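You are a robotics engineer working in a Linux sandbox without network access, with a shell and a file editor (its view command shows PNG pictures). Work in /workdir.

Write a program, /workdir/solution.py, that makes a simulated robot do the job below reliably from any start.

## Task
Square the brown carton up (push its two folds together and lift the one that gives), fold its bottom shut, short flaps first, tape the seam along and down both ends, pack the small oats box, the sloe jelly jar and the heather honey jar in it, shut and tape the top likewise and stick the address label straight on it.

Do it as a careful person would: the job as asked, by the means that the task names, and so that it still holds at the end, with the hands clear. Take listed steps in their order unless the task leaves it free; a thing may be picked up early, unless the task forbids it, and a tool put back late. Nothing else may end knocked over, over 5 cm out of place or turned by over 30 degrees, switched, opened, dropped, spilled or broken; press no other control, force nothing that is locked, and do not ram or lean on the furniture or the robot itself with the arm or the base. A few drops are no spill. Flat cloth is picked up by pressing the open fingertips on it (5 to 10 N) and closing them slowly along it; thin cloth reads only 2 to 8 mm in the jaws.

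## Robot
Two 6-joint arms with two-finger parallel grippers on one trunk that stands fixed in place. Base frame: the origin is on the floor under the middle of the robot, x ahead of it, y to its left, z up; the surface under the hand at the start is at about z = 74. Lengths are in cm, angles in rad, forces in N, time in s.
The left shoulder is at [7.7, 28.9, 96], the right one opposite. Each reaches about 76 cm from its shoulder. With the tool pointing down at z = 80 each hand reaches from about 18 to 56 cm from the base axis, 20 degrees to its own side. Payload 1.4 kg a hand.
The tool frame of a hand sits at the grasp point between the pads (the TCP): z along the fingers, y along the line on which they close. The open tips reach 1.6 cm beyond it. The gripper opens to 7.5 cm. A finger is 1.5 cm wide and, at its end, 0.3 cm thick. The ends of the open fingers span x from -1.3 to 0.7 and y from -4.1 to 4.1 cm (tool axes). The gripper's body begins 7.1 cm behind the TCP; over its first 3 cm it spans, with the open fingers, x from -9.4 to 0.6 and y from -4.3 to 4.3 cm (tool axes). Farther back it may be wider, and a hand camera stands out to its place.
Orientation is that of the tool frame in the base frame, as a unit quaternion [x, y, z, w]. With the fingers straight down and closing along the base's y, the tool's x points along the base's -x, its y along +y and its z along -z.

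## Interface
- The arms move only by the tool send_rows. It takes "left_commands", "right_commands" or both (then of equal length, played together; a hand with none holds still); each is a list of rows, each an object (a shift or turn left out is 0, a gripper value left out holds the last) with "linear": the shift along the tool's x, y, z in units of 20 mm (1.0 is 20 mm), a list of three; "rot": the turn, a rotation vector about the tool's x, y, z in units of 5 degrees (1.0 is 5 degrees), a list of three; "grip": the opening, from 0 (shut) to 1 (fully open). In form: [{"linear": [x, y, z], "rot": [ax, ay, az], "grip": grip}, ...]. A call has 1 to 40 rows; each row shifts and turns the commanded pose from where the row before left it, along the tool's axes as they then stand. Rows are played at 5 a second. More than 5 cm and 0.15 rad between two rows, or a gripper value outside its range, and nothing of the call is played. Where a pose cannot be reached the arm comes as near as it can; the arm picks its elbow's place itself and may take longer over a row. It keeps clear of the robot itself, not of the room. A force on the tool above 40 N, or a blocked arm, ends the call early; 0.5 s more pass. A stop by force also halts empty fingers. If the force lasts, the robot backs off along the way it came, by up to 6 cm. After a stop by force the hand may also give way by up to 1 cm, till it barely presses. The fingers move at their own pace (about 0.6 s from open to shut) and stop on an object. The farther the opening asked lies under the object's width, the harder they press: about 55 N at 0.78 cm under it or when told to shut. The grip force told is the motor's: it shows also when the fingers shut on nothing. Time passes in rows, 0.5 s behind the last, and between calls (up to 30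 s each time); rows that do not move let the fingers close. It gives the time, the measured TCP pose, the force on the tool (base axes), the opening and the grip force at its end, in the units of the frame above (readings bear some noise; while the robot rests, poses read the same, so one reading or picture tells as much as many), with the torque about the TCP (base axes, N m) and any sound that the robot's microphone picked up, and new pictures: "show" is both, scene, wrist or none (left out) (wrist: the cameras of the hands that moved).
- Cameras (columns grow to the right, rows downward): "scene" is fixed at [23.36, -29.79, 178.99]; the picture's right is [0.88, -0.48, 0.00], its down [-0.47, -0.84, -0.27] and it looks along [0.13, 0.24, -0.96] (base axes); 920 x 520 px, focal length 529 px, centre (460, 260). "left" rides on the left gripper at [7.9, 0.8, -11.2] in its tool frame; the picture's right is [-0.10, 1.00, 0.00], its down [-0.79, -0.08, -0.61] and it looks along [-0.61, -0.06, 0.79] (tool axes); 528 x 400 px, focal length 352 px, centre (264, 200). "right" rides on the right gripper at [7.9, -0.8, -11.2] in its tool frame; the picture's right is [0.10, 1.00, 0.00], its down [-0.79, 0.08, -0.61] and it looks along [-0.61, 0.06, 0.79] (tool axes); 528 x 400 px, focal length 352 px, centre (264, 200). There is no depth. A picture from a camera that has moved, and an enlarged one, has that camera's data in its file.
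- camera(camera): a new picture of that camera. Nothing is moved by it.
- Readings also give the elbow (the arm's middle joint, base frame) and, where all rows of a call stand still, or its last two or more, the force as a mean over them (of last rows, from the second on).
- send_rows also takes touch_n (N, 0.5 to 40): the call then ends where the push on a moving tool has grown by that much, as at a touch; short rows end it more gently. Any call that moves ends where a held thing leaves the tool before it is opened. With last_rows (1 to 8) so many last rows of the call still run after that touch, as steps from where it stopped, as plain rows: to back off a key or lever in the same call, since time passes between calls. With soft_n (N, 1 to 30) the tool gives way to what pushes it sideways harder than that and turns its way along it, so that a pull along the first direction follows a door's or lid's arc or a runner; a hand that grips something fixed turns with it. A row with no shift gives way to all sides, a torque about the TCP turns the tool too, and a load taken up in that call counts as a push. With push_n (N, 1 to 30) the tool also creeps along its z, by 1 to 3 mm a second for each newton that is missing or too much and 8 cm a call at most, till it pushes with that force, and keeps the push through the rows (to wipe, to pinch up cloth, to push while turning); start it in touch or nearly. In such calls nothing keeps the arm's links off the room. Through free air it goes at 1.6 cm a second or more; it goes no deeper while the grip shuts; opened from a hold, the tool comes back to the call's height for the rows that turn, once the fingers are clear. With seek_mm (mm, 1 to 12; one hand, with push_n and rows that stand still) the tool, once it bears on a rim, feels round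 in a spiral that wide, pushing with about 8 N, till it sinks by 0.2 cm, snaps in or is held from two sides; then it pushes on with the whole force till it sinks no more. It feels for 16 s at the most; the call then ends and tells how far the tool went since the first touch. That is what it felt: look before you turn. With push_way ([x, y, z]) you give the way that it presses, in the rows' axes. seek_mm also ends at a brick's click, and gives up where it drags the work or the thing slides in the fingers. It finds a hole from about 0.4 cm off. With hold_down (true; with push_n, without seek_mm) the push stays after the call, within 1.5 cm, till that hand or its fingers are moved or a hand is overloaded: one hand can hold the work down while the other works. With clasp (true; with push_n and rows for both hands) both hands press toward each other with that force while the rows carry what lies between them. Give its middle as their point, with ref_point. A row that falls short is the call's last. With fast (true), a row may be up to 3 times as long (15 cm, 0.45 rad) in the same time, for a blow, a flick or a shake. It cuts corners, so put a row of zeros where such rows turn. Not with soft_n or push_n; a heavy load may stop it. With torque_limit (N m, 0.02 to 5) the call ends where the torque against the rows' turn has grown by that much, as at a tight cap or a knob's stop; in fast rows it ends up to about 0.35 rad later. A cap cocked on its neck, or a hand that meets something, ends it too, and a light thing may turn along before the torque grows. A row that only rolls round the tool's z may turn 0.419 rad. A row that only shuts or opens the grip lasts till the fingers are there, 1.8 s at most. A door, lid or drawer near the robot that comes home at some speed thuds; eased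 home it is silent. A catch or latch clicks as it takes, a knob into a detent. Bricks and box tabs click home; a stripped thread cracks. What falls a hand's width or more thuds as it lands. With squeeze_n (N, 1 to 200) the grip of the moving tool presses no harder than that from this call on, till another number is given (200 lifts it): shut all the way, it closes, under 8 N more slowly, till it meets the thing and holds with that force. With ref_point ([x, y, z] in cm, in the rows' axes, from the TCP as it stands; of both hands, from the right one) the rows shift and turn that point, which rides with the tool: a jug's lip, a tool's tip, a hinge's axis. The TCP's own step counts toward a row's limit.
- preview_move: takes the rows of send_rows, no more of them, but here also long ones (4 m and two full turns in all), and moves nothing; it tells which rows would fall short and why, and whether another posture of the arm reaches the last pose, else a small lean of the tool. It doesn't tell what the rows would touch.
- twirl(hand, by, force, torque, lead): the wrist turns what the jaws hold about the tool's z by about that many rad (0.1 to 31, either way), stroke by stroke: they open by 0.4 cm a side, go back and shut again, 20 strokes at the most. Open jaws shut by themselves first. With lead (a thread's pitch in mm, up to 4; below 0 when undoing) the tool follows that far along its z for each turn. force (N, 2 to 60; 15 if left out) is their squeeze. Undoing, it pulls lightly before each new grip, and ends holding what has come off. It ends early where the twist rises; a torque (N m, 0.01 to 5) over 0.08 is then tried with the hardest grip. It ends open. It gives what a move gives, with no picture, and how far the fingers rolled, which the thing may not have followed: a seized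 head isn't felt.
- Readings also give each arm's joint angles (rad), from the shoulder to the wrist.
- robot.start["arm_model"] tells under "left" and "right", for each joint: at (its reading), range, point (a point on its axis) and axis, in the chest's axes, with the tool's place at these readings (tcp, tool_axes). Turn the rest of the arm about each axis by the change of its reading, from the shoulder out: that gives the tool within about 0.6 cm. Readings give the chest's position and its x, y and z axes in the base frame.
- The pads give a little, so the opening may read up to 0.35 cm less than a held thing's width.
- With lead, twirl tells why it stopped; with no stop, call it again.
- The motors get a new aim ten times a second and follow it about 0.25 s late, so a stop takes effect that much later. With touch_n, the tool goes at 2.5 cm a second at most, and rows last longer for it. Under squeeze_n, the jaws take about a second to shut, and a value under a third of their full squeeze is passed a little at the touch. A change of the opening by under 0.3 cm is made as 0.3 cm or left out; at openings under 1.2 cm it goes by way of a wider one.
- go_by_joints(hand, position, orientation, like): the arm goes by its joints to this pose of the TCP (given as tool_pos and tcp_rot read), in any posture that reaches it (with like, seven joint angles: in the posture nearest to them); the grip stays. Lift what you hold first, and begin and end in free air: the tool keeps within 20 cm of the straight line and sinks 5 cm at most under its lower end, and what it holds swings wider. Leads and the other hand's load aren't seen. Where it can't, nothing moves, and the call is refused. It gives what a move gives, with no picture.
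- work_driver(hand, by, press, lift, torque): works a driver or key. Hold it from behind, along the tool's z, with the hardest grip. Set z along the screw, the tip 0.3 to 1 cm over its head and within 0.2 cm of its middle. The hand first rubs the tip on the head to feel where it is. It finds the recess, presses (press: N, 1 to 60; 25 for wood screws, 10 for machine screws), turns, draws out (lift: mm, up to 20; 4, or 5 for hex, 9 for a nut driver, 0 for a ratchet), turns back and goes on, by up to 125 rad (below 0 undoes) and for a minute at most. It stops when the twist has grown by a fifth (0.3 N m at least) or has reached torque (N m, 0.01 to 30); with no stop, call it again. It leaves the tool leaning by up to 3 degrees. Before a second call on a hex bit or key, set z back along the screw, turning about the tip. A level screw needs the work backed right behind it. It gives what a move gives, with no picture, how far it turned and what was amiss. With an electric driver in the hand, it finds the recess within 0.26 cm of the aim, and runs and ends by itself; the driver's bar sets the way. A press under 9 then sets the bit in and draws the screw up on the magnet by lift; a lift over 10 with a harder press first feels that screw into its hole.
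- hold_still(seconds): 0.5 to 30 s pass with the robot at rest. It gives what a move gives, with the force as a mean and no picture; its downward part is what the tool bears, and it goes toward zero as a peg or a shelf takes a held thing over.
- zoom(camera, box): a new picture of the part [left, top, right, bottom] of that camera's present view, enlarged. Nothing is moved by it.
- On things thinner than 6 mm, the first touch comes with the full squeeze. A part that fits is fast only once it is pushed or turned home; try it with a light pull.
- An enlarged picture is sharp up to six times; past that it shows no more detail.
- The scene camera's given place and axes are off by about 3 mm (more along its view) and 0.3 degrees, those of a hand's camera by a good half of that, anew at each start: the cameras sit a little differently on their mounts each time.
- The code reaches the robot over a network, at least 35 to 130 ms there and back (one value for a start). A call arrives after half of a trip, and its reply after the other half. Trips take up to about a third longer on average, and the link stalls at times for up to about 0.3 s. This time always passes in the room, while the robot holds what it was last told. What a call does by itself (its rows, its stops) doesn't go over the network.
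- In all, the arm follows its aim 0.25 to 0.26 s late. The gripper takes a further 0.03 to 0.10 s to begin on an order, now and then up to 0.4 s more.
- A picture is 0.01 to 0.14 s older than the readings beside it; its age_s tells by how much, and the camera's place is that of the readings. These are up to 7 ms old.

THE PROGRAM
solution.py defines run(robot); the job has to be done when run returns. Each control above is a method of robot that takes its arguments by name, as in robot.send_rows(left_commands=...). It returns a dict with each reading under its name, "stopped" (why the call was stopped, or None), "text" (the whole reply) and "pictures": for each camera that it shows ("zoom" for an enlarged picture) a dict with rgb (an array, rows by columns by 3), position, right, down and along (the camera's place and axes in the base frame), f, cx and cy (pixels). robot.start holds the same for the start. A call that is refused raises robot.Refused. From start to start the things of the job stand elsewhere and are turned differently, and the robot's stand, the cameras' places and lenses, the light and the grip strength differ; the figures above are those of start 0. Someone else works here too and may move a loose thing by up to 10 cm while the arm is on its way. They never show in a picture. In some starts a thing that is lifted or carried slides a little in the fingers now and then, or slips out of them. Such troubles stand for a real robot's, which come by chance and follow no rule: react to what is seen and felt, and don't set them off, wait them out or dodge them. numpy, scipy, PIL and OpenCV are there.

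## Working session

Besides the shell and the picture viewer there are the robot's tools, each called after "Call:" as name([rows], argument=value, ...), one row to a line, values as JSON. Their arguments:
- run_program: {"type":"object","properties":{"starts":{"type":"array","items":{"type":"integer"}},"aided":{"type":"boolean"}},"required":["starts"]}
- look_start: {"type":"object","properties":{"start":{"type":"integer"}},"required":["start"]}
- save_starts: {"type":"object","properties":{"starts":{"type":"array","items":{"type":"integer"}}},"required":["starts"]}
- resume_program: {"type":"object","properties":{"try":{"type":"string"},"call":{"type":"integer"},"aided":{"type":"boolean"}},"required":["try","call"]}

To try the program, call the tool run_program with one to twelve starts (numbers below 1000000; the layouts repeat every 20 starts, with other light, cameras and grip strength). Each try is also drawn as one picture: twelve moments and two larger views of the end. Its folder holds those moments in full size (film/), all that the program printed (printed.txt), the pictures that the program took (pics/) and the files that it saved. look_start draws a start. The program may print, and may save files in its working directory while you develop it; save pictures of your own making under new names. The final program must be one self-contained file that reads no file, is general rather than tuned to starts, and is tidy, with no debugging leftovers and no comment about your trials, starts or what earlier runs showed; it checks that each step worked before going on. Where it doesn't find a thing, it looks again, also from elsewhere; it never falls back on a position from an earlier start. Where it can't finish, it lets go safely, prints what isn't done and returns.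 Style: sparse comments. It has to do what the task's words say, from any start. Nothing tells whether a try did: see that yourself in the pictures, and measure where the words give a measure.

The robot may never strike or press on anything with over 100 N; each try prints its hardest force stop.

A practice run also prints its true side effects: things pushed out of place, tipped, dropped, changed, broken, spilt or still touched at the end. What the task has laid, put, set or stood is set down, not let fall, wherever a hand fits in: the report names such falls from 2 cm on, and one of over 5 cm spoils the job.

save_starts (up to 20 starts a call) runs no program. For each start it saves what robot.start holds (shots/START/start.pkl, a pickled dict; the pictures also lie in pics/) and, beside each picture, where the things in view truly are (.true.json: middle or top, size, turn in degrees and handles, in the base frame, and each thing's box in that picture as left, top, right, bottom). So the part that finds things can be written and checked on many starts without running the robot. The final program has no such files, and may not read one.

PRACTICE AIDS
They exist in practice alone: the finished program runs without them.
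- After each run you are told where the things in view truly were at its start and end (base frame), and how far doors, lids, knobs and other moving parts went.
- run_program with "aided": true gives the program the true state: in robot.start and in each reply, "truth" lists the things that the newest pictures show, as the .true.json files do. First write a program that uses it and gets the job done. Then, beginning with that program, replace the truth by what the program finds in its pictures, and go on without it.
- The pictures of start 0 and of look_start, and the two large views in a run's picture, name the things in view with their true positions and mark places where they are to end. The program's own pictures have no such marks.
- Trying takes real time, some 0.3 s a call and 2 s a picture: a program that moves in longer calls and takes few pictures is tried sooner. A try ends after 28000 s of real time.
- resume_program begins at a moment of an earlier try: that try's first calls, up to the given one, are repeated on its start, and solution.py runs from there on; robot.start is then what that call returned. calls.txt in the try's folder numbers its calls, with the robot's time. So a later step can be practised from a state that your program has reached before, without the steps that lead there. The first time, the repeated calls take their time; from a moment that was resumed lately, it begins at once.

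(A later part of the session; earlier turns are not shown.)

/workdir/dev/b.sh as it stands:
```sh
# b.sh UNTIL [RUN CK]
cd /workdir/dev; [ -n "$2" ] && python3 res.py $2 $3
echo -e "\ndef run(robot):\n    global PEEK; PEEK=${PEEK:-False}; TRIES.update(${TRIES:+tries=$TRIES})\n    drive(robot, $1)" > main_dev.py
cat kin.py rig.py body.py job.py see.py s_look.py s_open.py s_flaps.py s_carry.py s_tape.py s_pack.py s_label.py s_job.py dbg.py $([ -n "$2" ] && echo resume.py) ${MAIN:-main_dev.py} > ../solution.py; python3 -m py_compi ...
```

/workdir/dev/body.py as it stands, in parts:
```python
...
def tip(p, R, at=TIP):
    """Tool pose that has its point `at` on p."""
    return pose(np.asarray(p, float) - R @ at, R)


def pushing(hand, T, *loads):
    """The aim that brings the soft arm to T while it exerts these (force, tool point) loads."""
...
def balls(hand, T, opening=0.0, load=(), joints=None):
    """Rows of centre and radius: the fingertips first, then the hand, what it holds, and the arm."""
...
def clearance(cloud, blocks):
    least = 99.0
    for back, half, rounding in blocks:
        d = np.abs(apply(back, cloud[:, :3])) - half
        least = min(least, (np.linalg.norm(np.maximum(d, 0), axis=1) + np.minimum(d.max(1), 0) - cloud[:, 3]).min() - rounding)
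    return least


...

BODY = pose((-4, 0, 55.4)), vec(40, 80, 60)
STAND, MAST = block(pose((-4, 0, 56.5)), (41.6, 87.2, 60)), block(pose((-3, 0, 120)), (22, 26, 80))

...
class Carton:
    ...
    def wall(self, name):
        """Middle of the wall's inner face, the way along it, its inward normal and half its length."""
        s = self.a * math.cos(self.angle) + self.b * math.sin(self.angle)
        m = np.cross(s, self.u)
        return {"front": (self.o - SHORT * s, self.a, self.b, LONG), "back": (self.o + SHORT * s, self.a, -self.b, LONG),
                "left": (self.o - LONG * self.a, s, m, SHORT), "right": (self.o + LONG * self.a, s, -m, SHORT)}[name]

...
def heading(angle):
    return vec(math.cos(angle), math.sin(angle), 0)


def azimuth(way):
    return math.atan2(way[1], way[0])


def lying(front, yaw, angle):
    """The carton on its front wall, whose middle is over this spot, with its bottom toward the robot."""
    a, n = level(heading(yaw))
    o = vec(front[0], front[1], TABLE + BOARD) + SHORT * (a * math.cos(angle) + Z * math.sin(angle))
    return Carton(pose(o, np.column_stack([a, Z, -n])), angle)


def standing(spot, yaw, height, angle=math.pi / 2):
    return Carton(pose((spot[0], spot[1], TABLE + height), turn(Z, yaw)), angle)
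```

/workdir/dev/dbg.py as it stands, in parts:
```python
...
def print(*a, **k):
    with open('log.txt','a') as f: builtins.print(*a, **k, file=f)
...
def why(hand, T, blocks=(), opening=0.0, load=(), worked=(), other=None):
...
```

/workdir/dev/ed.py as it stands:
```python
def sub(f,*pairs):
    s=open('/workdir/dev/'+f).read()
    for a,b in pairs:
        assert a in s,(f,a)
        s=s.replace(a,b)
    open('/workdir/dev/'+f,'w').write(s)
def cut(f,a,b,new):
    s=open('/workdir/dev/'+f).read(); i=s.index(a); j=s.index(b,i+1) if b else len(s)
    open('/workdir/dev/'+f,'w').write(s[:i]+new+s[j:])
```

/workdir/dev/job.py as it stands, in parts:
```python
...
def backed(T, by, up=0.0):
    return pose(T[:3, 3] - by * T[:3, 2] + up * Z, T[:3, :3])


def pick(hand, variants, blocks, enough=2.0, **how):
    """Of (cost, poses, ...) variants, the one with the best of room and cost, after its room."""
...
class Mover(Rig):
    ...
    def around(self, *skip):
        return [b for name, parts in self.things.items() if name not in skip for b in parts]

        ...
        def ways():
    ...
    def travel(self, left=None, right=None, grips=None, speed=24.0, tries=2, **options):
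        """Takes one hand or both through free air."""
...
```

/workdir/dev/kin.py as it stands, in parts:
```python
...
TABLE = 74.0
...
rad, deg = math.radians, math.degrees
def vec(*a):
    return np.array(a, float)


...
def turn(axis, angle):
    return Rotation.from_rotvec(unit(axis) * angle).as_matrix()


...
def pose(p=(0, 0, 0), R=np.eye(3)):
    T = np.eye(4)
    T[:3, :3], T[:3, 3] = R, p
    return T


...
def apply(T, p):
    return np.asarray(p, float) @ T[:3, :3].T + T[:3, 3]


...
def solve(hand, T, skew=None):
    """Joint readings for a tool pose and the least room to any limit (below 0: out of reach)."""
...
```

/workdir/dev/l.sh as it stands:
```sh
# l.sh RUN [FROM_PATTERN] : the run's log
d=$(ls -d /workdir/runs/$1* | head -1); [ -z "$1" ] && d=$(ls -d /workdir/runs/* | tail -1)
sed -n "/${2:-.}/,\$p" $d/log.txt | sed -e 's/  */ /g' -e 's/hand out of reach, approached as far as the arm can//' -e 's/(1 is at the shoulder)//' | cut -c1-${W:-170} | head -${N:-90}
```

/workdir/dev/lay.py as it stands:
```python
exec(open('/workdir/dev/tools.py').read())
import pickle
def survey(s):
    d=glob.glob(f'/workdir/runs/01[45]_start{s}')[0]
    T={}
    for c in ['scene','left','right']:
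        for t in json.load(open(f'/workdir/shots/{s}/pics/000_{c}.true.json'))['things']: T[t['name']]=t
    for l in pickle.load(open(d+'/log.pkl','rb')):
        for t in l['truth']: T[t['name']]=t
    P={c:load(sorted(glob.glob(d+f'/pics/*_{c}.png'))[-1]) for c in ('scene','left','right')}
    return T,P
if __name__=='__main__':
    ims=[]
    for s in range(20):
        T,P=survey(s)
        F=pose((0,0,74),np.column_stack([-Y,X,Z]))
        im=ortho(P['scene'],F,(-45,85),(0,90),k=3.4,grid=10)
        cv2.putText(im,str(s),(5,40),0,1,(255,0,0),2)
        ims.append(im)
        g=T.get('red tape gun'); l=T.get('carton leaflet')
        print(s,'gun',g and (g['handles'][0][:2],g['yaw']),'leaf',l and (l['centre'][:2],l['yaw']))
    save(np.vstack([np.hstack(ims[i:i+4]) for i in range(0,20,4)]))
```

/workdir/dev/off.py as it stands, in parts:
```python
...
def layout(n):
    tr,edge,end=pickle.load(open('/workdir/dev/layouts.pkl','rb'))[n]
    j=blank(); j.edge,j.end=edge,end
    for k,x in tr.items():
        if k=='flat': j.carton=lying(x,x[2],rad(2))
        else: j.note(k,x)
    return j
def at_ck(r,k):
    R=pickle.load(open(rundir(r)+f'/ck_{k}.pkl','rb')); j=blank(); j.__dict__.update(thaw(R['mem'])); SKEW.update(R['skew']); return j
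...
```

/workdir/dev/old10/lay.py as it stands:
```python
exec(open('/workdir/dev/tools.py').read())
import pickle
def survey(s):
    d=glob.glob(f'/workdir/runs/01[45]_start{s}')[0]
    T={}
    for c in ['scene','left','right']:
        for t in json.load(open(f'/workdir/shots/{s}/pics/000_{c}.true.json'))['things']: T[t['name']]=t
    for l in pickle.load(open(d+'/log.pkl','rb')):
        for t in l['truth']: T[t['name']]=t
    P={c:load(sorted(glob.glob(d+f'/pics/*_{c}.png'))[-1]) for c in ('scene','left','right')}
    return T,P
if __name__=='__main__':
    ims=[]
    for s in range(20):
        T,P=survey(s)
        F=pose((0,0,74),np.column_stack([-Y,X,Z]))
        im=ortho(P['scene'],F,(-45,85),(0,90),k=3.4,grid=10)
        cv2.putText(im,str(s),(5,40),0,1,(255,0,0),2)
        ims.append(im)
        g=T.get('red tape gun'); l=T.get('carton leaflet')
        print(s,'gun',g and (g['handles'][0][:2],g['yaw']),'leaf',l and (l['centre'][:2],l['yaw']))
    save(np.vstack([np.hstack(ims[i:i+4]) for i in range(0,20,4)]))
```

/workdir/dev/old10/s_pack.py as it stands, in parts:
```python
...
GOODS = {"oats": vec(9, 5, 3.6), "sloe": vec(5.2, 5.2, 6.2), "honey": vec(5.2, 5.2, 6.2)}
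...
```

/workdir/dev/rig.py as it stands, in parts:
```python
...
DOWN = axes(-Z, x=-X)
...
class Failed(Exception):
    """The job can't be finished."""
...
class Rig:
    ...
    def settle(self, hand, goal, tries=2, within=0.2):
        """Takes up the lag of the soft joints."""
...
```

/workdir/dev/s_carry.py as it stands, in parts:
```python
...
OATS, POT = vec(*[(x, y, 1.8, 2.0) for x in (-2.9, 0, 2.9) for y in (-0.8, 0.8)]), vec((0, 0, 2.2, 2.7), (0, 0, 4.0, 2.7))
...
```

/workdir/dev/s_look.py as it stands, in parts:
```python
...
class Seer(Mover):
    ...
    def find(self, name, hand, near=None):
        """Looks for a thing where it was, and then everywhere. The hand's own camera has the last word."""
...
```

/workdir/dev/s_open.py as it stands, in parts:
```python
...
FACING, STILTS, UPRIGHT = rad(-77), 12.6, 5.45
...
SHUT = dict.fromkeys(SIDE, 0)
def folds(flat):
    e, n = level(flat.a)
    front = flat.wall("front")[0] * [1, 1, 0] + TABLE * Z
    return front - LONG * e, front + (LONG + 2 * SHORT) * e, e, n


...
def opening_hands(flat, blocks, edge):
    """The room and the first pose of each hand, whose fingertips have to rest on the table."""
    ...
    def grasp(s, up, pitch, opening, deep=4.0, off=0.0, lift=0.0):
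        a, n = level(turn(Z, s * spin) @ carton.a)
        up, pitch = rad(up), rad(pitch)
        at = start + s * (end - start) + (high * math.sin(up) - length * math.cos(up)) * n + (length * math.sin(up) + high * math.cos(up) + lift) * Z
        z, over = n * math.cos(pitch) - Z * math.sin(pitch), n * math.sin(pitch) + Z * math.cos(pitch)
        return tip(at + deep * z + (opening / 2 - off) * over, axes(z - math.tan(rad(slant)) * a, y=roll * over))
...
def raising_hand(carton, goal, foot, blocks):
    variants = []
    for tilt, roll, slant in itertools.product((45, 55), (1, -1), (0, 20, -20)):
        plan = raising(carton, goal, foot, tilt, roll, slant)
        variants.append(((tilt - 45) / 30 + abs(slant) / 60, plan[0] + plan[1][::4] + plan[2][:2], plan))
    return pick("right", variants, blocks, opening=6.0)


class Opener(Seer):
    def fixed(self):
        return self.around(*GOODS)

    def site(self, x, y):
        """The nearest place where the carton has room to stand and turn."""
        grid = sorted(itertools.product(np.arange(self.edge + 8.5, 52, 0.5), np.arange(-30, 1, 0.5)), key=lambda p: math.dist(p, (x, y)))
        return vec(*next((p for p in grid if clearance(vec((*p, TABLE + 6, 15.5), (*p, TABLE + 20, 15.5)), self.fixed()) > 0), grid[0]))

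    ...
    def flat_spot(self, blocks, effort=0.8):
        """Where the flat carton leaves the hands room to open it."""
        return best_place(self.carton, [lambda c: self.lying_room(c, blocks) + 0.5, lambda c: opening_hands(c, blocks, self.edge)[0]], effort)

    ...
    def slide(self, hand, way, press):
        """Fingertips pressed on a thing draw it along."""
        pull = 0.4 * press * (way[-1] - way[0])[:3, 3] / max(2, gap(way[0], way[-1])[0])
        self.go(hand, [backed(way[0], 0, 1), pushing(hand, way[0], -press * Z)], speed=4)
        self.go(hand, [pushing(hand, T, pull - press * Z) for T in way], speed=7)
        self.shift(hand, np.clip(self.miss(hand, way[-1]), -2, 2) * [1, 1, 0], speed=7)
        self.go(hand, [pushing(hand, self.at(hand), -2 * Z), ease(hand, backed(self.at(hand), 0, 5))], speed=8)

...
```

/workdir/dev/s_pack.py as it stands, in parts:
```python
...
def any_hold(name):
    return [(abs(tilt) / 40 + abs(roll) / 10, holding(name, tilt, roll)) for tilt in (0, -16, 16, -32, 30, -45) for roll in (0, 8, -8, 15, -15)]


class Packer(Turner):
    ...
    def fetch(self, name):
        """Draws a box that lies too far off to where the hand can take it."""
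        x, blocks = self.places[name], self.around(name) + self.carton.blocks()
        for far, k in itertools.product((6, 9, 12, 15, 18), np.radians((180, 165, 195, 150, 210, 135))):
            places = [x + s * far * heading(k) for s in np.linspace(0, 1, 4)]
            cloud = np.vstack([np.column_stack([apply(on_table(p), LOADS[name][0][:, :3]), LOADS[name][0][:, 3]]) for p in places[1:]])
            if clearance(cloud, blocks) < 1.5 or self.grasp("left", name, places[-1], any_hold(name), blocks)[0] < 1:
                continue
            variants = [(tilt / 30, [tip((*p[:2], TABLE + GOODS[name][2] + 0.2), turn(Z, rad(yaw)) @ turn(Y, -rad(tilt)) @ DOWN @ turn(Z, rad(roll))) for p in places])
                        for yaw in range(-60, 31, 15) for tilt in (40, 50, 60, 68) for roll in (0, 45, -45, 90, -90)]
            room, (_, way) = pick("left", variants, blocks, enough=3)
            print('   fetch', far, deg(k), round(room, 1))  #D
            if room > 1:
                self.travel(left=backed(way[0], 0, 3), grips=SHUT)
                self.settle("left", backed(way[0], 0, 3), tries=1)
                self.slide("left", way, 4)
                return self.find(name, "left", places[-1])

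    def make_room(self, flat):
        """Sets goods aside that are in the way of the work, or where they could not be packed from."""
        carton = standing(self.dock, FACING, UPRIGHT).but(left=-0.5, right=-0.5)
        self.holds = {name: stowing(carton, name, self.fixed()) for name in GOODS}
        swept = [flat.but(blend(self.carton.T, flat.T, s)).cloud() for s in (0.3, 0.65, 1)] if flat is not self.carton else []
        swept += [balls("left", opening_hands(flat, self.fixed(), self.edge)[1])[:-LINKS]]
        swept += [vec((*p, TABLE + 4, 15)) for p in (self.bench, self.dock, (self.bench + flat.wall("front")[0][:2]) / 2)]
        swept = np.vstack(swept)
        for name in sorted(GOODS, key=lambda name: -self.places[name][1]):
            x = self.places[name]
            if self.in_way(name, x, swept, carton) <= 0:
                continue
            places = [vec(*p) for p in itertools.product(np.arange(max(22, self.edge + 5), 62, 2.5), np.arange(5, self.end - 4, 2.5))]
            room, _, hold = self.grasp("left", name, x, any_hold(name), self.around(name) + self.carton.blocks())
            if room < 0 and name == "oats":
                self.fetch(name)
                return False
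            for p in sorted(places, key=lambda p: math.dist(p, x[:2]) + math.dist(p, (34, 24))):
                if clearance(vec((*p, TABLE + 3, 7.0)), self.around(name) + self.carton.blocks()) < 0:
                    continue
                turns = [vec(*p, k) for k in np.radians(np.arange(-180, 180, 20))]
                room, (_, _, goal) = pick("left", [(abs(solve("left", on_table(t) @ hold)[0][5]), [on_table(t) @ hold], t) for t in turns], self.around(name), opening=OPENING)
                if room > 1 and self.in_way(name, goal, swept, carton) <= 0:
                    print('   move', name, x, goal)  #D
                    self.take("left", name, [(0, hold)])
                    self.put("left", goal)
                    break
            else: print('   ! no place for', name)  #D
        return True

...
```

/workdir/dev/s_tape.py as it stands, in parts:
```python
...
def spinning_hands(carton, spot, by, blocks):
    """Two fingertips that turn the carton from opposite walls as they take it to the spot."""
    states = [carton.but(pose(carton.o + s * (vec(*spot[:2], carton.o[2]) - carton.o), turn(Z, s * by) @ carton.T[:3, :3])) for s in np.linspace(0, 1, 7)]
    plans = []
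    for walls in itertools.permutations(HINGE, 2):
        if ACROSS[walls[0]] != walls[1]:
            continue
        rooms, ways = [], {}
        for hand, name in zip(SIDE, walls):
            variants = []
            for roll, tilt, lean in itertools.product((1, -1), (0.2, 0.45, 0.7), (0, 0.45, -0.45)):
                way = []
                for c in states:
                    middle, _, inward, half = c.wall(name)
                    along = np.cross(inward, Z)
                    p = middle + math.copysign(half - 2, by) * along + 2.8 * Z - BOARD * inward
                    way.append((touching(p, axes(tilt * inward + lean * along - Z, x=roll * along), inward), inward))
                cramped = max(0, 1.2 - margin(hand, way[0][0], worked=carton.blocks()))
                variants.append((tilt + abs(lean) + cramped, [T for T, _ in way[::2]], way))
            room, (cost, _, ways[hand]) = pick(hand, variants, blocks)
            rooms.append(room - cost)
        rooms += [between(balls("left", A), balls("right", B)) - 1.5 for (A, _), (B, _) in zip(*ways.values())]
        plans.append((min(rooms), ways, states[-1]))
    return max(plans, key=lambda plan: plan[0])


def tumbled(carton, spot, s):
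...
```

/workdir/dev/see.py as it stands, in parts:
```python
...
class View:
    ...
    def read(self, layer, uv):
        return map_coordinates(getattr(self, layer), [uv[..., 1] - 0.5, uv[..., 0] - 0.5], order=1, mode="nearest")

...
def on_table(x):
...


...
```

```bash
cd /workdir/dev; cat ed.py; cat p1.py | head -5; cat > p1.py <<'E'
from ed import *
cut('s_pack.py','        for far, k in itertools.product((6, 9','    def make_room','''        ways = []
        for far, k in itertools.product(np.arange(6, 19, 1.5), np.radians(np.arange(140, 221, 10))):
            places = [x + s * far * heading(k) for s in np.linspace(0, 1, 4)]
            room = min(clearance(np.column_stack([apply(on_table(p), OATS[:, :3]), OATS[:, 3]]), blocks) for p in places[1:])
            if room > 0:
                ways.append((min(room, self.grasp("left", name, places[-1], any_hold(name), blocks)[0]) - far / 30, places))
        if not ways:
            raise Failed(f"the {name} lies out of reach")
        places = max(ways, key=lambda way: way[0])[1]
        variants = [(tilt / 30, [tip((*p[:2], TABLE + GOODS[name][2] + 0.2), turn(Z, rad(yaw)) @ turn(Y, -rad(tilt)) @ DOWN @ turn(Z, rad(roll))) for p in places])
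                    for yaw in range(-60, 31, 15) for tilt in (40, 50, 60, 68) for roll in (0, 45, -45, 90, -90)]
        room, (_, way) = pick("left", variants, blocks, enough=3)
        print('   fetch', places[-1], max(w[0] for w in ways), round(room, 1))  #D
        self.travel(left=backed(way[0], 0, 3), grips=SHUT)
        self.settle("left", backed(way[0], 0, 3), tries=1)
        self.slide("left", way, 4)
        self.find(name, "left", places[-1])

''')
E
python3 p1.py; sed -n 28,52p s_pack.py; N=60 W=200 ./l.sh 116_start45
```

```text
def sub(f,*pairs):
    s=open('/workdir/dev/'+f).read()
    for a,b in pairs:
        assert a in s,(f,a)
        s=s.replace(a,b)
    open('/workdir/dev/'+f,'w').write(s)
def cut(f,a,b,new):
    s=open('/workdir/dev/'+f).read(); i=s.index(a); j=s.index(b,i+1) if b else len(s)
    open('/workdir/dev/'+f,'w').write(s[:i]+new+s[j:])
from ed import *
cut('s_open.py','        show(self, \'light\'','        self.jaws("right", 0, squeeze_n=25)','''        self.go("right", scoop[1:], speed=5)
''')
sub('s_open.py',("reach, scoop, openings, lift","reach, scoop, lift"),
('''    def stand_up(self, goal, foot):
        """By how much a thing at x lacks room: from the carton's way, or for the hand that is to pack it."""
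        lack = 1.5 - clearance(swept, [block(*part) for part in lay(x, LOOKS[name][3])])
        if lack > 0:
            return lack
        holds = [(cost, hold) for cost, hold, _ in self.holds[name]]
        return 1.0 - self.grasp("left", name, x, holds, self.around(name) + carton.blocks())[0]

    def fetch(self, name):
        """Draws a box that lies too far off to where the hand can take it."""
        x, blocks = self.places[name], self.around(name) + self.carton.blocks()
        ways = []
        for far, k in itertools.product(np.arange(6, 19, 1.5), np.radians(np.arange(140, 221, 10))):
            places = [x + s * far * heading(k) for s in np.linspace(0, 1, 4)]
            room = min(clearance(np.column_stack([apply(on_table(p), OATS[:, :3]), OATS[:, 3]]), blocks) for p in places[1:])
            if room > 0:
                ways.append((min(room, self.grasp("left", name, places[-1], any_hold(name), blocks)[0]) - far / 30, places))
        if not ways:
            raise Failed(f"the {name} lies out of reach")
        places = max(ways, key=lambda way: way[0])[1]
        variants = [(tilt / 30, [tip((*p[:2], TABLE + GOODS[name][2] + 0.2), turn(Z, rad(yaw)) @ turn(Y, -rad(tilt)) @ DOWN @ turn(Z, rad(roll))) for p in places])
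                    for yaw in range(-60, 31, 15) for tilt in (40, 50, 60, 68) for roll in (0, 45, -45, 90, -90)]
        room, (_, way) = pick("left", variants, blocks, enough=3)
        print('   fetch', places[-1], max(w[0] for w in ways), round(room, 1))  #D
        self.travel(left=backed(way[0], 0, 3), grips=SHUT)
        self.settle("left", backed(way[0], 0, 3), tries=1)
-- ck 0 call 0 real 0
== look_round () t0
 calibrated 0.6922509 [-0.2 1. 0.7 4.3 1.3 2.4] [ 0.23 1.02 -0.28] [-0.2 0.3 -0.1 1.8 0.1 1.8] [0.61 0.02 0. ]
-- ck 1 call 23 real 49
== prepare () t36
 look#19 slr [0.69] d0.07 o[ 27.5 -36.7 74.6] yaw-81 th2 err[0.4 0.1] 0 th0 flaps 0 0 0 nan / 0 -0 0 0
 sites [ 36.5 -14.5] [ 33. -10.5] 16.0 36.0
 place 0.6 [ 28. -30.] -81 False
 move sloe [21.46 6.86 -0. ] [27. 10. -0.7]
 take sloe 2.0
 found sloe k0 0.61 true[21.3 6.8 77.1] yaw-121.0 tilt0 err[-0.2 0.1] -0
 [49.4] gripped | l [20.7 7. 79.2] e[ 0.1 -0.2 0.4] r0.8 F[ 0 -1 1] w5.02
 in hand sloe [ 0.02 -0.02 -0.05] [-0. -0. 0.] 0.73
 found sloe k0 0.74 true[27.3 9.9 77.1] yaw-146.0 tilt0 err[-0.3 0.3] -0
 move oats [33.57 -0.41 2.48] [42. 15. 0.35]
 take oats 1.9
 found oats k0 0.59 true[33.4 -0.5 75.8] yaw-38.0 tilt0 err[-0.5 0.2] 0
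 [67.2] gripped | l [32.2 0.2 76.3] e[-0. -0. 0.5] r0.4 F[-1 1 0] w4.86
 in hand oats [-0.74 -0.03 -0.08] [ 0. -0.1 -0.1] 0.71
 found oats k0 0.60 true[42.4 15. 75.8] yaw20.0 tilt0 err[-0.6 0.2] 0
-- ck 2 call 64 real 102
== open_up () t78
 look#31 sr [0.66] d0.10 o[ 27.5 -36.7 74.6] yaw-81 th2 err[0.4 0.2] 0 th-0 flaps 0 0 0 nan / 0 -0 0 0
 place 0.6 [ 28. -30.] -81 False
 drag 4
 look#34 slr [0.67] d0.12 o[ 27.5 -36.7 74.6] yaw-81 th2 err[ 0.4 -0.1] 0 th1 flaps 0 0 0 nan / 0 -0 0 0
 look#37 slr [0.74] d0.06 o[ 27.8 -36.8 74.6] yaw-81 th2 err[0.4 0.2] 0 th-1 flaps 0 0 0 nan / -0 0 0 0
 place 0.3 [ 26.99 -29.24] -80 True
 look#40 slr [0.71] d0.10 o[ 27.8 -36.8 74.6] yaw-81 th2 err[0.4 0.1] 0 th0 flaps 0 0 0 -0 / -0 -0 -1 -0
 ! stop 106.6 out of reach ["left : row 9 (row 9: the arm would meet the robot's body; short by 0.8 cm and 0.017 rad)"]
 [106.6] table | l [ 28.1 -14.9 76.6] e[0. 0.1 0.1] r0.3 F[0 2 1] w0.00 | r [ 28.9 -59.1 76. ] e[ 0.2 -0.3 0. ] r0.8 F[-2 3 2] w1.35
 ! stop 107.4 out of reach ["left : row 1 (row 1: the arm would meet the robot's body; short by 0.4 cm and 0.017 rad)"]
 touch 42.2 [ 28.64 -58.32 74.45] [ 28.06 -15.61 75.16]
 ! stop 108.2 out of reach ["left : row 1 (row 1: the arm would meet the robot's body; short by 0.4 cm and 0.017 rad)"]
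 touch 41.8 [ 28.56 -57.92 74.44] [ 28.05 -15.6 75.15]
 ! stop 109.1 out of reach ["left : row 1 (row 1: the arm would meet the robot's body; short by 0.5 cm and 0.017 rad)"]
 open 2.1 [ 27.57 -56.03 74.54] [ 28. -15.63 75.1 ]
 ! stop 110.0 out of reach ["left : row 1 (row 1: the arm would meet the robot's body; short by 0.7 cm and 0.0 rad)"]
 look#43 slr [0.28 0.53 0.54 0.22] d0.08 o[ 27.8 -36.7 74.6] yaw-81 th2 err[0.4 0.2] 1 th-2 flaps 0 0 0 -0 / -0 0 0 0
== open_up () t118
 look#46 slr [0.52] d0.11 o[ 27.8 -36.7 74.6] yaw-81 th2 err[1.1 0.2] 1 th-2 flaps 0 0 0 nan / 0 0 -0 0
 place 0.7 [ 27.58 -29.1 ] -80 True
 place 0.7 [ 27.58 -29.1 ] -80 True
 look#49 slr [0.71] d0.10 o[ 27.8 -36.7 74.6] yaw-81 th2 err[ 0.4 -0.1] 0 th0 flaps 0 0 0 -0 / 0 -1 -1 0
 [130.4] table | l [ 28.1 -14.2 75.4] e[ 0.5 -1.2 1.9] r3.2 F[-2 2 8] w0.00 | r [ 29.7 -58.8 75.8] e[0.2 0.1 1.3] r1.0 F[ 0 -3 6] w1.61
 ! stop 131.2 out of reach ["left : row 1 (row 1: the arm would meet the robot's body; short by 0.5 cm and 0.017 rad)"]
 touch 42.7 [ 29.37 -58.02 74.39] [ 28. -14.9 73.99]
 touch 39.1 [ 27.74 -54.64 74.61] [ 28. -14.89 74. ]
 ! stop 133.9 stopped in row 3 (right hand): the force on the tool passed its limit at 40 N (the readings are from after the []
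 AMISS stopped in row 3 (right hand): the force on the tool passed its limit at 40 N (the readings are from
== open_up () t143
 look#52 slr [0.68] d0.07 o[ 27.8 -35.4 74.6] yaw-86 th2 err[0.8 0.2] 2 th-2 flaps 0 0 0 -0 / 0 0 0 0
 place 0.6 [ 28. -27.5] -90 False
 drag 4
 look#55 slr [0.66] d0.07 o[ 27.8 -35.4 74.6] yaw-86 th2 err[0.8 0.2] 2 th-2 flaps 0 0 0 nan / 1 0 0 0
 look#58 slr [0.7] d0.06 o[ 27.8 -35.4 74.6] yaw-86 th2 err[0.6 0.2] 1 th-2 flaps 0 0 0 nan / 0 -0 -0 0
 place 0.9 [ 27.74 -27.75] -85 True
 look#61 slr [0.76] d0.10 o[ 27.8 -35.4 74.6] yaw-86 th2 err[0.4 0.1] 0 th-1 flaps nan 0 0 -0 / 0 -2 -2 0
 [165.2] table | l [ 29.5 -12.9 75.4] e[ 0.5 -1.1 1.8] r3.2 F[-1 2 8] w0.00 | r [ 27.4 -57.6 75.9] e[ 0.3 -0.3 1.1] r0.7 F[-1 1 4] w1.50
 touch 40.9 [ 27.56 -55.57 74.36] [ 29.37 -14.33 73.97]
```

```bash
cd /workdir/dev; cat > t1.py <<'E'
exec(open('off.py').read())
j=at_ck('116_start45',2)
c=lying((26.99,-29.24),rad(-80),rad(2))
room,L,R=opening_hands(c,j.around(),j.edge)
print(room,L.round(2), why('left',L,j.around()))
A,C,e,n=folds(c)
for nm,T in (('L',L),('push',pushing('left',backed(L,0,-0.3),-4*Z)),('push2',pushing('left',pose(1.5*e)@L,3*e-6*Z)),('push3',pushing('left',pose(1.5*e)@L,21*e-16.6*Z))):
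    cl=balls('left',T,0.5)
    d=[clearance(cl[i:i+1],[STAND,MAST]) for i in range(len(cl)-7)]
    i=np.argsort(d)[:3]; print(nm,T[:3,3].round(1),[(k,round(d[k],1),cl[k].round(1)) for k in i], solve('left',T)[0].round(2))
E
python3 t1.py; grep -l "robot's body" /workdir/runs/*/log.txt | head -30; ls /workdir/dev/*.py | tr '\n' ' '; cat pt2.py
```

```text
0.14422470379834207 [[  0.98   0.16   0.08  28.06]
 [  0.17  -0.88  -0.44 -15.13]
 [ -0.     0.45  -0.89  75.93]
 [  0.     0.     0.     1.  ]] stand:0.6
L [ 28.1 -15.1  75.9] [(24, 0.6, array([ 18.7, -10.2,  81.5,   1.3])), (25, 1.1, array([ 19.2, -13.1,  83. ,   1.3])), (23, 1.1, array([ 19.5, -12.2,  80.5,   1.6]))] [ 1.21  0.74  1.84  0.    1.46 -1.79]
push [ 27.1 -13.1  73.6] [(24, -0.1, array([18. , -8.7, 79.9,  1.3])), (23, 0.4, array([ 18.8, -10.6,  78.7,   1.6])), (25, 0.4, array([ 18.5, -11.7,  81.1,   1.3]))] [ 1.21  0.77  1.86  0.04  1.45 -1.78]
push2 [ 27.3 -15.9  74.2] [(24, 0.1, array([ 18.2, -11. ,  80.3,   1.3])), (23, 0.6, array([ 19. , -13. ,  79.1,   1.6])), (25, 0.6, array([ 18.7, -14. ,  81.6,   1.3]))] [ 1.22  0.8   1.77  0.05  1.44 -1.78]
push3 [ 26.7 -24.   78.7] [(24, 0.0, array([ 18.1, -16.4,  82.4,   1.3])), (25, 0.1, array([ 18.2, -18.8,  84.6,   1.3])), (26, 0.3, array([ 18.3, -21.2,  86.9,   1.3]))] [ 1.25  0.82  1.72 -0.23  1.33 -1.83]
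/workdir/runs/090_start27/log.txt
/workdir/runs/092_start27/log.txt
/workdir/runs/110_start41/log.txt
/workdir/runs/110_start44/log.txt
/workdir/runs/110_start45/log.txt
/workdir/runs/116_start45/log.txt
/workdir/dev/body.py /workdir/dev/cal1.py /workdir/dev/cal2.py /workdir/dev/cal3.py /workdir/dev/cal4.py /workdir/dev/cal5.py /workdir/dev/cal6.py /workdir/dev/crop.py /workdir/dev/dbg.py /workdir/dev/e1.py /workdir/dev/e10.py /workdir/dev/e11.py /workdir/dev/e12.py /workdir/dev/e13.py /workdir/dev/e14.py /workdir/dev/e15.py /workdir/dev/e16.py /workdir/dev/e17.py /workdir/dev/e18.py /workdir/dev/e19.py /workdir/dev/e2.py /workdir/dev/e20.py /workdir/dev/e21.py /workdir/dev/e22.py /workdir/dev/e23.py /workdir/dev/e24.py /workdir/dev/e25.py /workdir/dev/e26.py /workdir/dev/e27.py /workdir/dev/e28.py /workdir/dev/e29.py /workdir/dev/e3.py /workdir/dev/e30.py /workdir/dev/e31.py /workdir/dev/e32.py /workdir/dev/e4.py /workdir/dev/e5.py /workdir/dev/e6.py /workdir/dev/e7.py /workdir/dev/e8.py /workdir/dev/e9.py /workdir/dev/e_open.py /workdir/dev/ed.py /workdir/dev/gfit.py /workdir/dev/job.py /workdir/dev/kin.py /workdir/dev/lay.py /workdir/dev/main_dev.py /workdir/dev/mk.py /workdir/dev/mock.py /workdir/dev/mont.py /workdir/dev/off.py /workdir/dev/p1.py /workdir/dev/pt2.py /workdir/dev/ptools.py /workdir/dev/rel.py /workdir/dev/res.py /workdir/dev/resume.py /workdir/dev/rig.py /workdir/dev/s1.py /workdir/dev/s2.py /workdir/dev/s3.py /workdir/dev/s4.py /workdir/dev/s5.py /workdir/dev/s6.py /workdir/dev/s_carry.py /workdir/dev/s_flaps.py /workdir/dev/s_job.py /workdir/dev/s_label.py /workdir/dev/s_look.py /workdir/dev/s_main.py /workdir/dev/s_open.py /workdir/dev/s_pack.py /workdir/dev/s_tape.py /workdir/dev/see.py /workdir/dev/t1.py /workdir/dev/t2.py /workdir/dev/t3.py /workdir/dev/t4.py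 /workdir/dev/t5.py /workdir/dev/t6.py /workdir/dev/t7.py /workdir/dev/t8.py /workdir/dev/t9.py /workdir/dev/tools.py /workdir/dev/v1.py exec(open('/workdir/dev/ptools.py').read()); exec(open('/workdir/dev/lay.py').read().split("if __name__")[0].split('\n',1)[1])
def truths(T):
    o={}
    for k,n in (('label','address label'),('sloe','sloe jelly jar'),('honey','heather honey jar'),('oats','small oats box'),('flat','brown carton')):
        if n in T: o[k]=vec(*T[n]['centre'][:2],rad(T[n]['yaw']+(90 if k=='label' else 0)))
    if 'red tape gun' in T: g=T['red tape gun']; o['gun']=vec(*g['handles'][0][:2],rad(g['yaw']))
    if 'carton leaflet' in T: g=T['carton leaflet']; a=rad(g['yaw']+90); o['leaflet']=vec(*(vec(*g['centre'])-9.65*heading(a))[:2],a)
    return o
```

```bash
cd /workdir/dev; cat > p1.py <<'E'
from ed import *
sub('body.py',('BODY = pose((-4, 0, 55.4)), vec(40, 80, 60)\n','BODY = pose((-4, 0, 55.4)), vec(40, 80, 60)\n'),('(41.6, 87.2, 60))','(44.4, 87.2, 60))'))
E
python3 p1.py; cat > t1.py <<'E'
exec(open('off.py').read())
for n in (5,6,10,11,12):
    j=layout(n); j.bench,j.dock=j.site(38,-13),j.site(35,-9)
    t=time.time(); c=j.flat_spot(j.fixed()); print(n,j.edge,j.bench,j.dock,j.carton.wall('front')[0][:2],round(time.time()-t,1))
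    goal=standing(j.bench,FACING,STILTS,rad(45)); tube=lying(c.wall('front')[0],azimuth(c.a),rad(45))
    print('   raising',raising_hand(tube,goal,STILTS,j.fixed())[0])
E
python3 t1.py; cat s_look.py
```

```text
   place 0.5 [ 28.  -27.5] -90 False
5 13.0 [ 36.  -14.5] [ 32.5 -10. ] [ 26.2 -29.3] 0.2
   raising -3.282746465718881
   place 1.3 [29.2 -5.2] -91 True
6 18.5 [ 38. -13.] [35. -9.] [29.2 -5.2] 0.0
   raising -3.2267131658002284
   place 0.4 [ 33.  -27.5] -108 False
10 18.0 [ 33.  -14.5] [ 31.5 -10. ] [ 37.7 -29.7] 0.1
   raising -2.645081573587467
   place 0.3 [33.  0.] -90 False
11 23.5 [ 38. -13.] [35. -9.] [34.8 -8.5] 0.4
   raising -1.6001513108358545
   place 0.1 [ 45.5 -10. ] -81 False
12 33.5 [ 42. -13.] [42. -9.] [ 49.4 -14.4] 1.3
   raising 2.0


# ---------------------------------------------------------------- looking about

UNSEEN = [block(pose((55, -20, TABLE)), (80, 150, 20)), block(pose((75, -20, TABLE)), (50, 150, 56))]
HOME = vec(0.56, 0.3, 1.5, 1.31, 1.56, 0.56)
SKEW_SPREAD = np.r_[np.radians([0.7, 1, 1.3, 2, 1.2, 4]), 0.6, 0.6, 0.5]


def carried(pic, T):
    return {**pic, "position": apply(T, pic["position"]), **{key: T[:3, :3] @ pic[key] for key in ("right", "down", "along")}}


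def skewed(hand, p):
    """Joint offsets p[:6], with the foot moved so that the tool at home is off by p[6:]."""
    moved = chain(hand, HOME, np.r_[p[:6], 0, 0, 0])[0] - chain(hand, HOME, AS_READ)[0]
    return np.r_[p[:6], p[6:] - moved[:3, 3]]


def vantages(hand, target, distances, slopes):
    """Poses, with their joint readings, that have the target in the free part of the hand's picture."""
    eye, camera = mount(hand)
    for slope, around, roll in itertools.product(np.radians(slopes), *[np.radians(np.arange(0, 360, 20))] * 2):
        back = heading(around) * math.cos(slope) + Z * math.sin(slope)
        R = axes(-back, x=heading(roll)) @ turn(X, -0.27) @ camera.T
        for distance in distances:
            T = tip(target + distance * back, R, eye)
            q, room = solve(hand, T)
            if room > 0.12 and q[0] > -1.2:
                yield T, q


def hidden(eye, points, cloud):
    """The share of the points that the balls hide from this eye."""
    rays, centres = points - eye, cloud[:, :3] - eye
    along = rays @ centres.T / np.linalg.norm(rays, axis=1)[:, None]
    return ((centres ** 2).sum(1) - along ** 2 < (cloud[:, 3] + 1.5) ** 2).any(1).mean()


def varied(carton, x):
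    rise = SHORT * (math.sin(x[3]) - math.sin(carton.angle)) * carton.b[2]
    return Carton(pose(carton.o + vec(x[0], x[1], rise), turn(Z, x[2]) @ carton.T[:3, :3]), x[3], zip(HINGE, x[4:]), carton.lower)


def track(views, guess, loose=2.0, shear=0.03, bend=0.15):
    """The carton as the views show it, the share of its outline that was met and its doubt in cm."""
    start = vec(0, 0, 0, guess.angle, *guess.flaps.values())
    x, doubt, share = fit(views, lambda x: varied(guess, x).panels().values(), start, [loose, loose, loose / 15, shear] + [bend] * 4, "brown",
                          (1.5 * loose, loose, 1.2, 0.7, 0.4))
    return varied(guess, x), share, max(doubt[:4] * (1, 1, 11, 7))


def hunt(views, guess, count=4):
    """The places and turns on the table at which the most of this carton would be brown in the views."""
    points = np.unique((guess.cloud()[:, :3] - guess.o).round(), axis=0)[::2]
    places, found = guess.o + vec(*itertools.product(*[np.arange(-24, 25, 2)] * 2, [0])), []
    for k in np.radians(np.arange(-84, 91, 12)):
        p, score = places[:, None] + points @ turn(Z, k).T, 0
        for view in views:
            uv = np.nan_to_num(project(view.pic, p))
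            score += (view.clear(uv, (p - view.eye) @ view.pic["along"]) * (view.read("brown", uv) - 0.6)).mean(1)
        found.append((score.max(), guess.but(pose(places[score.argmax()], turn(Z, k) @ guess.T[:3, :3]))))
    return [carton for _, carton in sorted(found, key=lambda f: -f[0])[:count]]


class Seer(Mover):
    def __init__(self, robot):
        super().__init__(robot)
        self.grey, self.places, self.rim, self.slack = {}, {}, [], 0.03
        self.scene = robot.start["pictures"]["scene"]

    def view(self, camera, box=None, pic=None):
        pic = pic or self.picture(camera, box)
        if camera not in self.grey:
            self.grey[camera] = table_colour([pic, self.robot.start["pictures"][camera]])
        grown = lambda cloud, by: cloud + vec(0, 0, 0, by)
        hiding = np.vstack([grown(self.cloud(h)[:2 * len(FINGER)], 0.35) if h == camera else grown(self.cloud(h), 1.3) for h in SIDE])
        if camera in SIDE:
            pic = carried(pic, self.at(camera) @ inv(self.reading(camera)))
        view = View(pic, self.grey[camera], hiding)
        view.hide([BODY])
        view.hide(self.rim, 0, 99)
        view.hand = camera if camera in SIDE else None
        if view.hand:
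            view.tool, view.q = self.at(camera), solve(camera, self.at(camera))[0]
            view.cover[300:] = 0
        return view

    def views_of(self, target, span, hands=SIDE):
        """An enlarged scene picture round the target, and one of each hand that has it before its camera."""
        views, size = [], vec(*self.scene["rgb"].shape[1::-1])
        middle = project(self.scene, target)
        half = size / size[1] * min(size[1], self.scene["f"] * span / ((target - self.scene["position"]) @ self.scene["along"])) / 2
        if (np.abs(middle - size / 2) < size / 2 + 10).all():
            middle = np.clip(middle, half, size - half)
            views.append(self.view("scene", [*(middle - half), *(middle + half)]))
        for hand in hands:
            eye, camera = mount(hand)
            x, y, z = camera.T @ (apply(inv(self.at(hand)), target) - eye)
            if 8 < z < 60 and abs(x) < 0.75 * z + span / 8 and abs(y + 0.15 * z) < 0.42 * z + span / 8:
                views.append(self.view(hand))
        return views

    def vantage(self, hand, target, distances, price, other, slopes=(85, 70, 55, 42)):
        blocks = self.around() + (self.carton.blocks() if self.carton else [])
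        variants = [(price(T, q), T) for T, q in vantages(hand, target, distances, slopes)]
        for _, T in sorted(variants, key=lambda v: v[0]):
            if margin(hand, T, blocks, self.width(hand), self.load[hand], other=other + vec(0, 0, 0, 3)) > 3:
                return T
        return self.at(hand)

    def watch(self, targets, distances, shown, hands=SIDE):
        """Takes the hands to where each sees its target and hides little of the `shown` points from the scene camera."""
        at = {h: self.at(h) for h in SIDE}
        for h in hands:
            here = solve(h, at[h])[0]
            price = lambda T, q: 4 * hidden(self.scene["position"], shown, balls(h, T)) + 0.25 * np.linalg.norm(q - here) - SIDE[h] * (T[1, 3] - targets[h][1]) / 60
            at[h] = self.vantage(h, targets[h], distances, price, self.cloud(OTHER[h], at[OTHER[h]]))
        self.travel(**{h: at[h] for h in hands})

    def park(self, *hands):
        """Takes idle hands out of the way, to where they watch the carton."""
        carton, at = self.carton, {h: self.at(h) for h in SIDE}
        shown, work = carton.cloud()[::3, :3], np.array([[*carton.o[:2], TABLE + 20, 17]])
        for h in hands or SIDE:
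            here = solve(h, at[h])[0]
            price = lambda T, q: (5 * hidden(self.scene["position"], shown, balls(h, T)) + 0.2 * np.linalg.norm(q - here) + 0.4 * abs(q[4] - 1.57)
                                  + max(0, 26 - SIDE[h] * (T[1, 3] - carton.o[1])) / 8 + max(0, 6 - between(balls(h, T), work)) / 2)
            at[h] = self.vantage(h, carton.o, (36, 44, 52), price, self.cloud(OTHER[h], at[OTHER[h]]), (62, 48, 35, 24))
        self.travel(**{h: at[h] for h in hands or SIDE})

    def glance(self, *guesses, loose=2.0, **spreads):
        """The likeliest of these guesses at the carton, as seen from where the hands are; None if that is unclear."""
        guesses = guesses or [self.carton]
        self.views = self.views_of(guesses[0].o, 50)
        spreads = {"shear": self.slack, **spreads}
        found = [track(self.views, guess, loose, **spreads) for guess in guesses] if self.views else [(None, 0, 9)]
        carton, share, doubt = max(found, key=lambda f: f[1])
        self.report(carton, [f[1] for f in found], doubt)  #D
        return carton if share > 0.4 and doubt < 0.3 else None

    def look(self, *guesses, hands=SIDE, **spreads):
        """Finds the carton again, if need be from elsewhere and far from where it should be."""
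        guesses = guesses or [self.carton]
        found = self.glance(*guesses, **spreads)
        self.carton = found or guesses[0]
        if not found and hands:
            self.park(*hands)
            found = self.glance(*guesses, **spreads)
        if not found:
            views = [self.view(camera) for camera in ("scene", *SIDE)]
            starts = [start for guess in guesses for start in hunt(views, guess)]
            carton, share, doubt = max((track(views, start, **{**spreads, "loose": 3.0}) for start in starts), key=lambda f: f[1])
            print('   wide search', share, doubt)  #D
            found = self.glance(carton, **spreads) or (carton if share > 0.35 else None)
        if not found:
            raise Amiss("the carton is not where or as it should be")
        self.carton = found
        return found

    def approach(self, left=None, right=None, **how):
        """Travels to the carton, and makes sure that it still lies as it did."""
        self.travel(left, right, **how)
        before = self.carton
        seen = self.glance(loose=1.0, bend=0.05)
        if not seen and self.views and track(self.views, before, 0.3)[1] < 0.2:
            raise Amiss("the carton has been moved")
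        if seen:
            self.carton = before.but(seen.T, seen.angle)
            if np.abs(self.carton.cloud() - before.cloud()).max() > 2.2:
                raise Amiss("the carton has been moved")

    def find(self, name, hand, near=None):
        """Looks for a thing where it was, and then everywhere. The hand's own camera has the last word."""
        layer, parts = LOOKS[name][:2]
        near = self.places[name] if near is None else near
        target = vec(*near[:2], TABLE + 4)
        for k in range(4):
            if k:
                self.watch({hand: target}, (20 + 8 * k,), target[None], [hand])
            views = self.views_of(target, 40, [hand]) if k < 2 else [self.view(camera) for camera in ("scene", *SIDE)]
            for view in views:
                view.hide([part for other, x in self.places.items() if other != name for part in lay(x, LOOKS[other][3])], 0)
                view.hide([part for part in self.carton.panels().values() if part[0][2, 3] > TABLE + 3], 0)
            x = spot(views, name, [(c - 14, c + 14) for c in near[:2]] if k < 2 else EVERYWHERE) if views else None
            if x is not None:
                for own in [v for v in views if v.hand == hand and k == 0 and name != "label"]:
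                    finer, doubt, share = fit([own], lambda x: lay(x, parts), x, (1, 1, 0.1), layer, (1.2, 0.7, 0.4))
                    x = finer if share > 0.4 else x
                self.report_thing(name, x, k)  #D
                return self.note(name, x)
        raise Failed(f"the {name} was not found again")

    def note(self, name, x):
        self.places[name] = x
        self.things[name] = [block(frame, size, 2.4 if LOOKS[name][3] is JAR else 0) for frame, size in lay(x, LOOKS[name][3])]

    def calibrate(self, views, flat):
        """Looks at the flat carton from many postures, to learn how far the arms lie off their readings."""
        target, used = apply(on_table(flat), 7.5 * X), {h: [] for h in SIDE}
        for _ in range(5):
            at = {h: self.at(h) for h in SIDE}
            for h in SIDE:
                price = lambda T, q: 0.3 * np.linalg.norm(q - HOME) - min((np.linalg.norm((q - p) * (1.5, 1.5, 1.5, 1, 1, 0.6)) for p in used[h]), default=0)
                at[h] = self.vantage(h, target, (28, 36, 44), price, self.cloud(OTHER[h], at[OTHER[h]]))
                used[h].append(solve(h, at[h])[0])
            self.travel(**at)
            views += [self.view(h) for h in SIDE]
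        self.watch({h: target for h in SIDE}, (40, 48), np.array([frame[:3, 3] for frame, _ in lying(flat, flat[2], 0).panels().values()]))
        views += self.views_of(target, 55)
        skew = lambda x, h: skewed(h, x[3:12] if h == "left" else x[12:])
        warp = lambda x, v: v.tool @ inv(chain(v.hand, v.q, skew(x, v.hand))[0]) if v.hand else np.eye(4)
        x, doubt, share = fit(views, lambda x: lay(x, LOOKS["flat"][1]), np.r_[flat, np.zeros(18)], np.r_[1, 1, 0.1, SKEW_SPREAD, SKEW_SPREAD],
                              "brown", (6, 4, 3, 2, 1.2, 0.7, 0.4), warp=warp)
        print('   calibrated', share, np.degrees(x[3:9]).round(1), x[9:12], np.degrees(x[12:18]).round(1), x[18:])  #D
        for view in views:
            view.pic = carried(view.pic, inv(warp(x, view)))
            view.eye = view.pic["position"]
        aims = {h: as_read(h, self.aim[h]) for h in SIDE}
        SKEW.update({h: skew(x, h) for h in SIDE})
        self.aim = {h: as_true(h, aims[h]) for h in SIDE}
        return x[:3]

    def survey(self):
        self.things["unseen"] = UNSEEN
        table = vec(*itertools.product(range(25, 70, 8), range(-65, 30, 8), [TABLE]))
        rounds = [{"left": vec(x, left, TABLE), "right": vec(x, right, TABLE)} for x, left, right in ((42, 15, -60), (58, 5, -35), (30, 20, -55), (55, 25, -65))]
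        views, flat = [], None
        for targets in rounds:
            self.watch(targets, (40, 48), table)
            views += [self.view(camera) for camera in ("scene", *SIDE)]
            flat = spot([v for v in views if not v.hand], "flat")
            if flat is not None:
                break
        else:
            raise Failed("the flat carton was not found")
        flat = self.calibrate(views, flat)
        self.carton, fresh = lying(flat, flat[2], rad(2)), views
        for targets in rounds[1:] + [None]:
            for view in fresh:
                view.hide(lay(flat, LOOKS["flat"][1]) + [part for name, x in self.places.items() for part in lay(x, LOOKS[name][3])], 0.3)
            for name in ("leaflet", "label", "gun", *GOODS):
                x = None if name in self.places else spot(views, name, ((45, 90), (-70, 30)) if name == "leaflet" else EVERYWHERE)
                if x is not None:
                    self.note(name, x)
                    for view in views:
                        view.hide(lay(x, LOOKS[name][3]), 0.3)
            missing = [name for name in ("leaflet", "label", "gun", *GOODS) if name not in self.places]
            if not missing or not targets:
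                break
            self.watch(targets, (32, 40), table)
            fresh = [self.view(camera) for camera in ("scene", *SIDE)]
            views = views + fresh
        if set(missing) - {"leaflet"}:
            raise Failed("not found: " + ", ".join(missing))
        self.things["unseen"] = UNSEEN[1:] if missing else []
        near, left = table_edge(views, 0, np.arange(44, 11, -0.5)), table_edge(views, 1, np.arange(22, 60, 0.5))
        self.edge = near - 1.5 if near else 16.0
        self.rim = [(pose((self.edge + 0.7, y, TABLE - 2)), vec(3, 10, 4)) for y in range(-65, 40, 10)] if near else []
        self.end = left or max(self.places[name][1] for name in GOODS) + 3
```

```bash
cd /workdir/dev; TRIES=3 ./b.sh 20
```

```text
built
```

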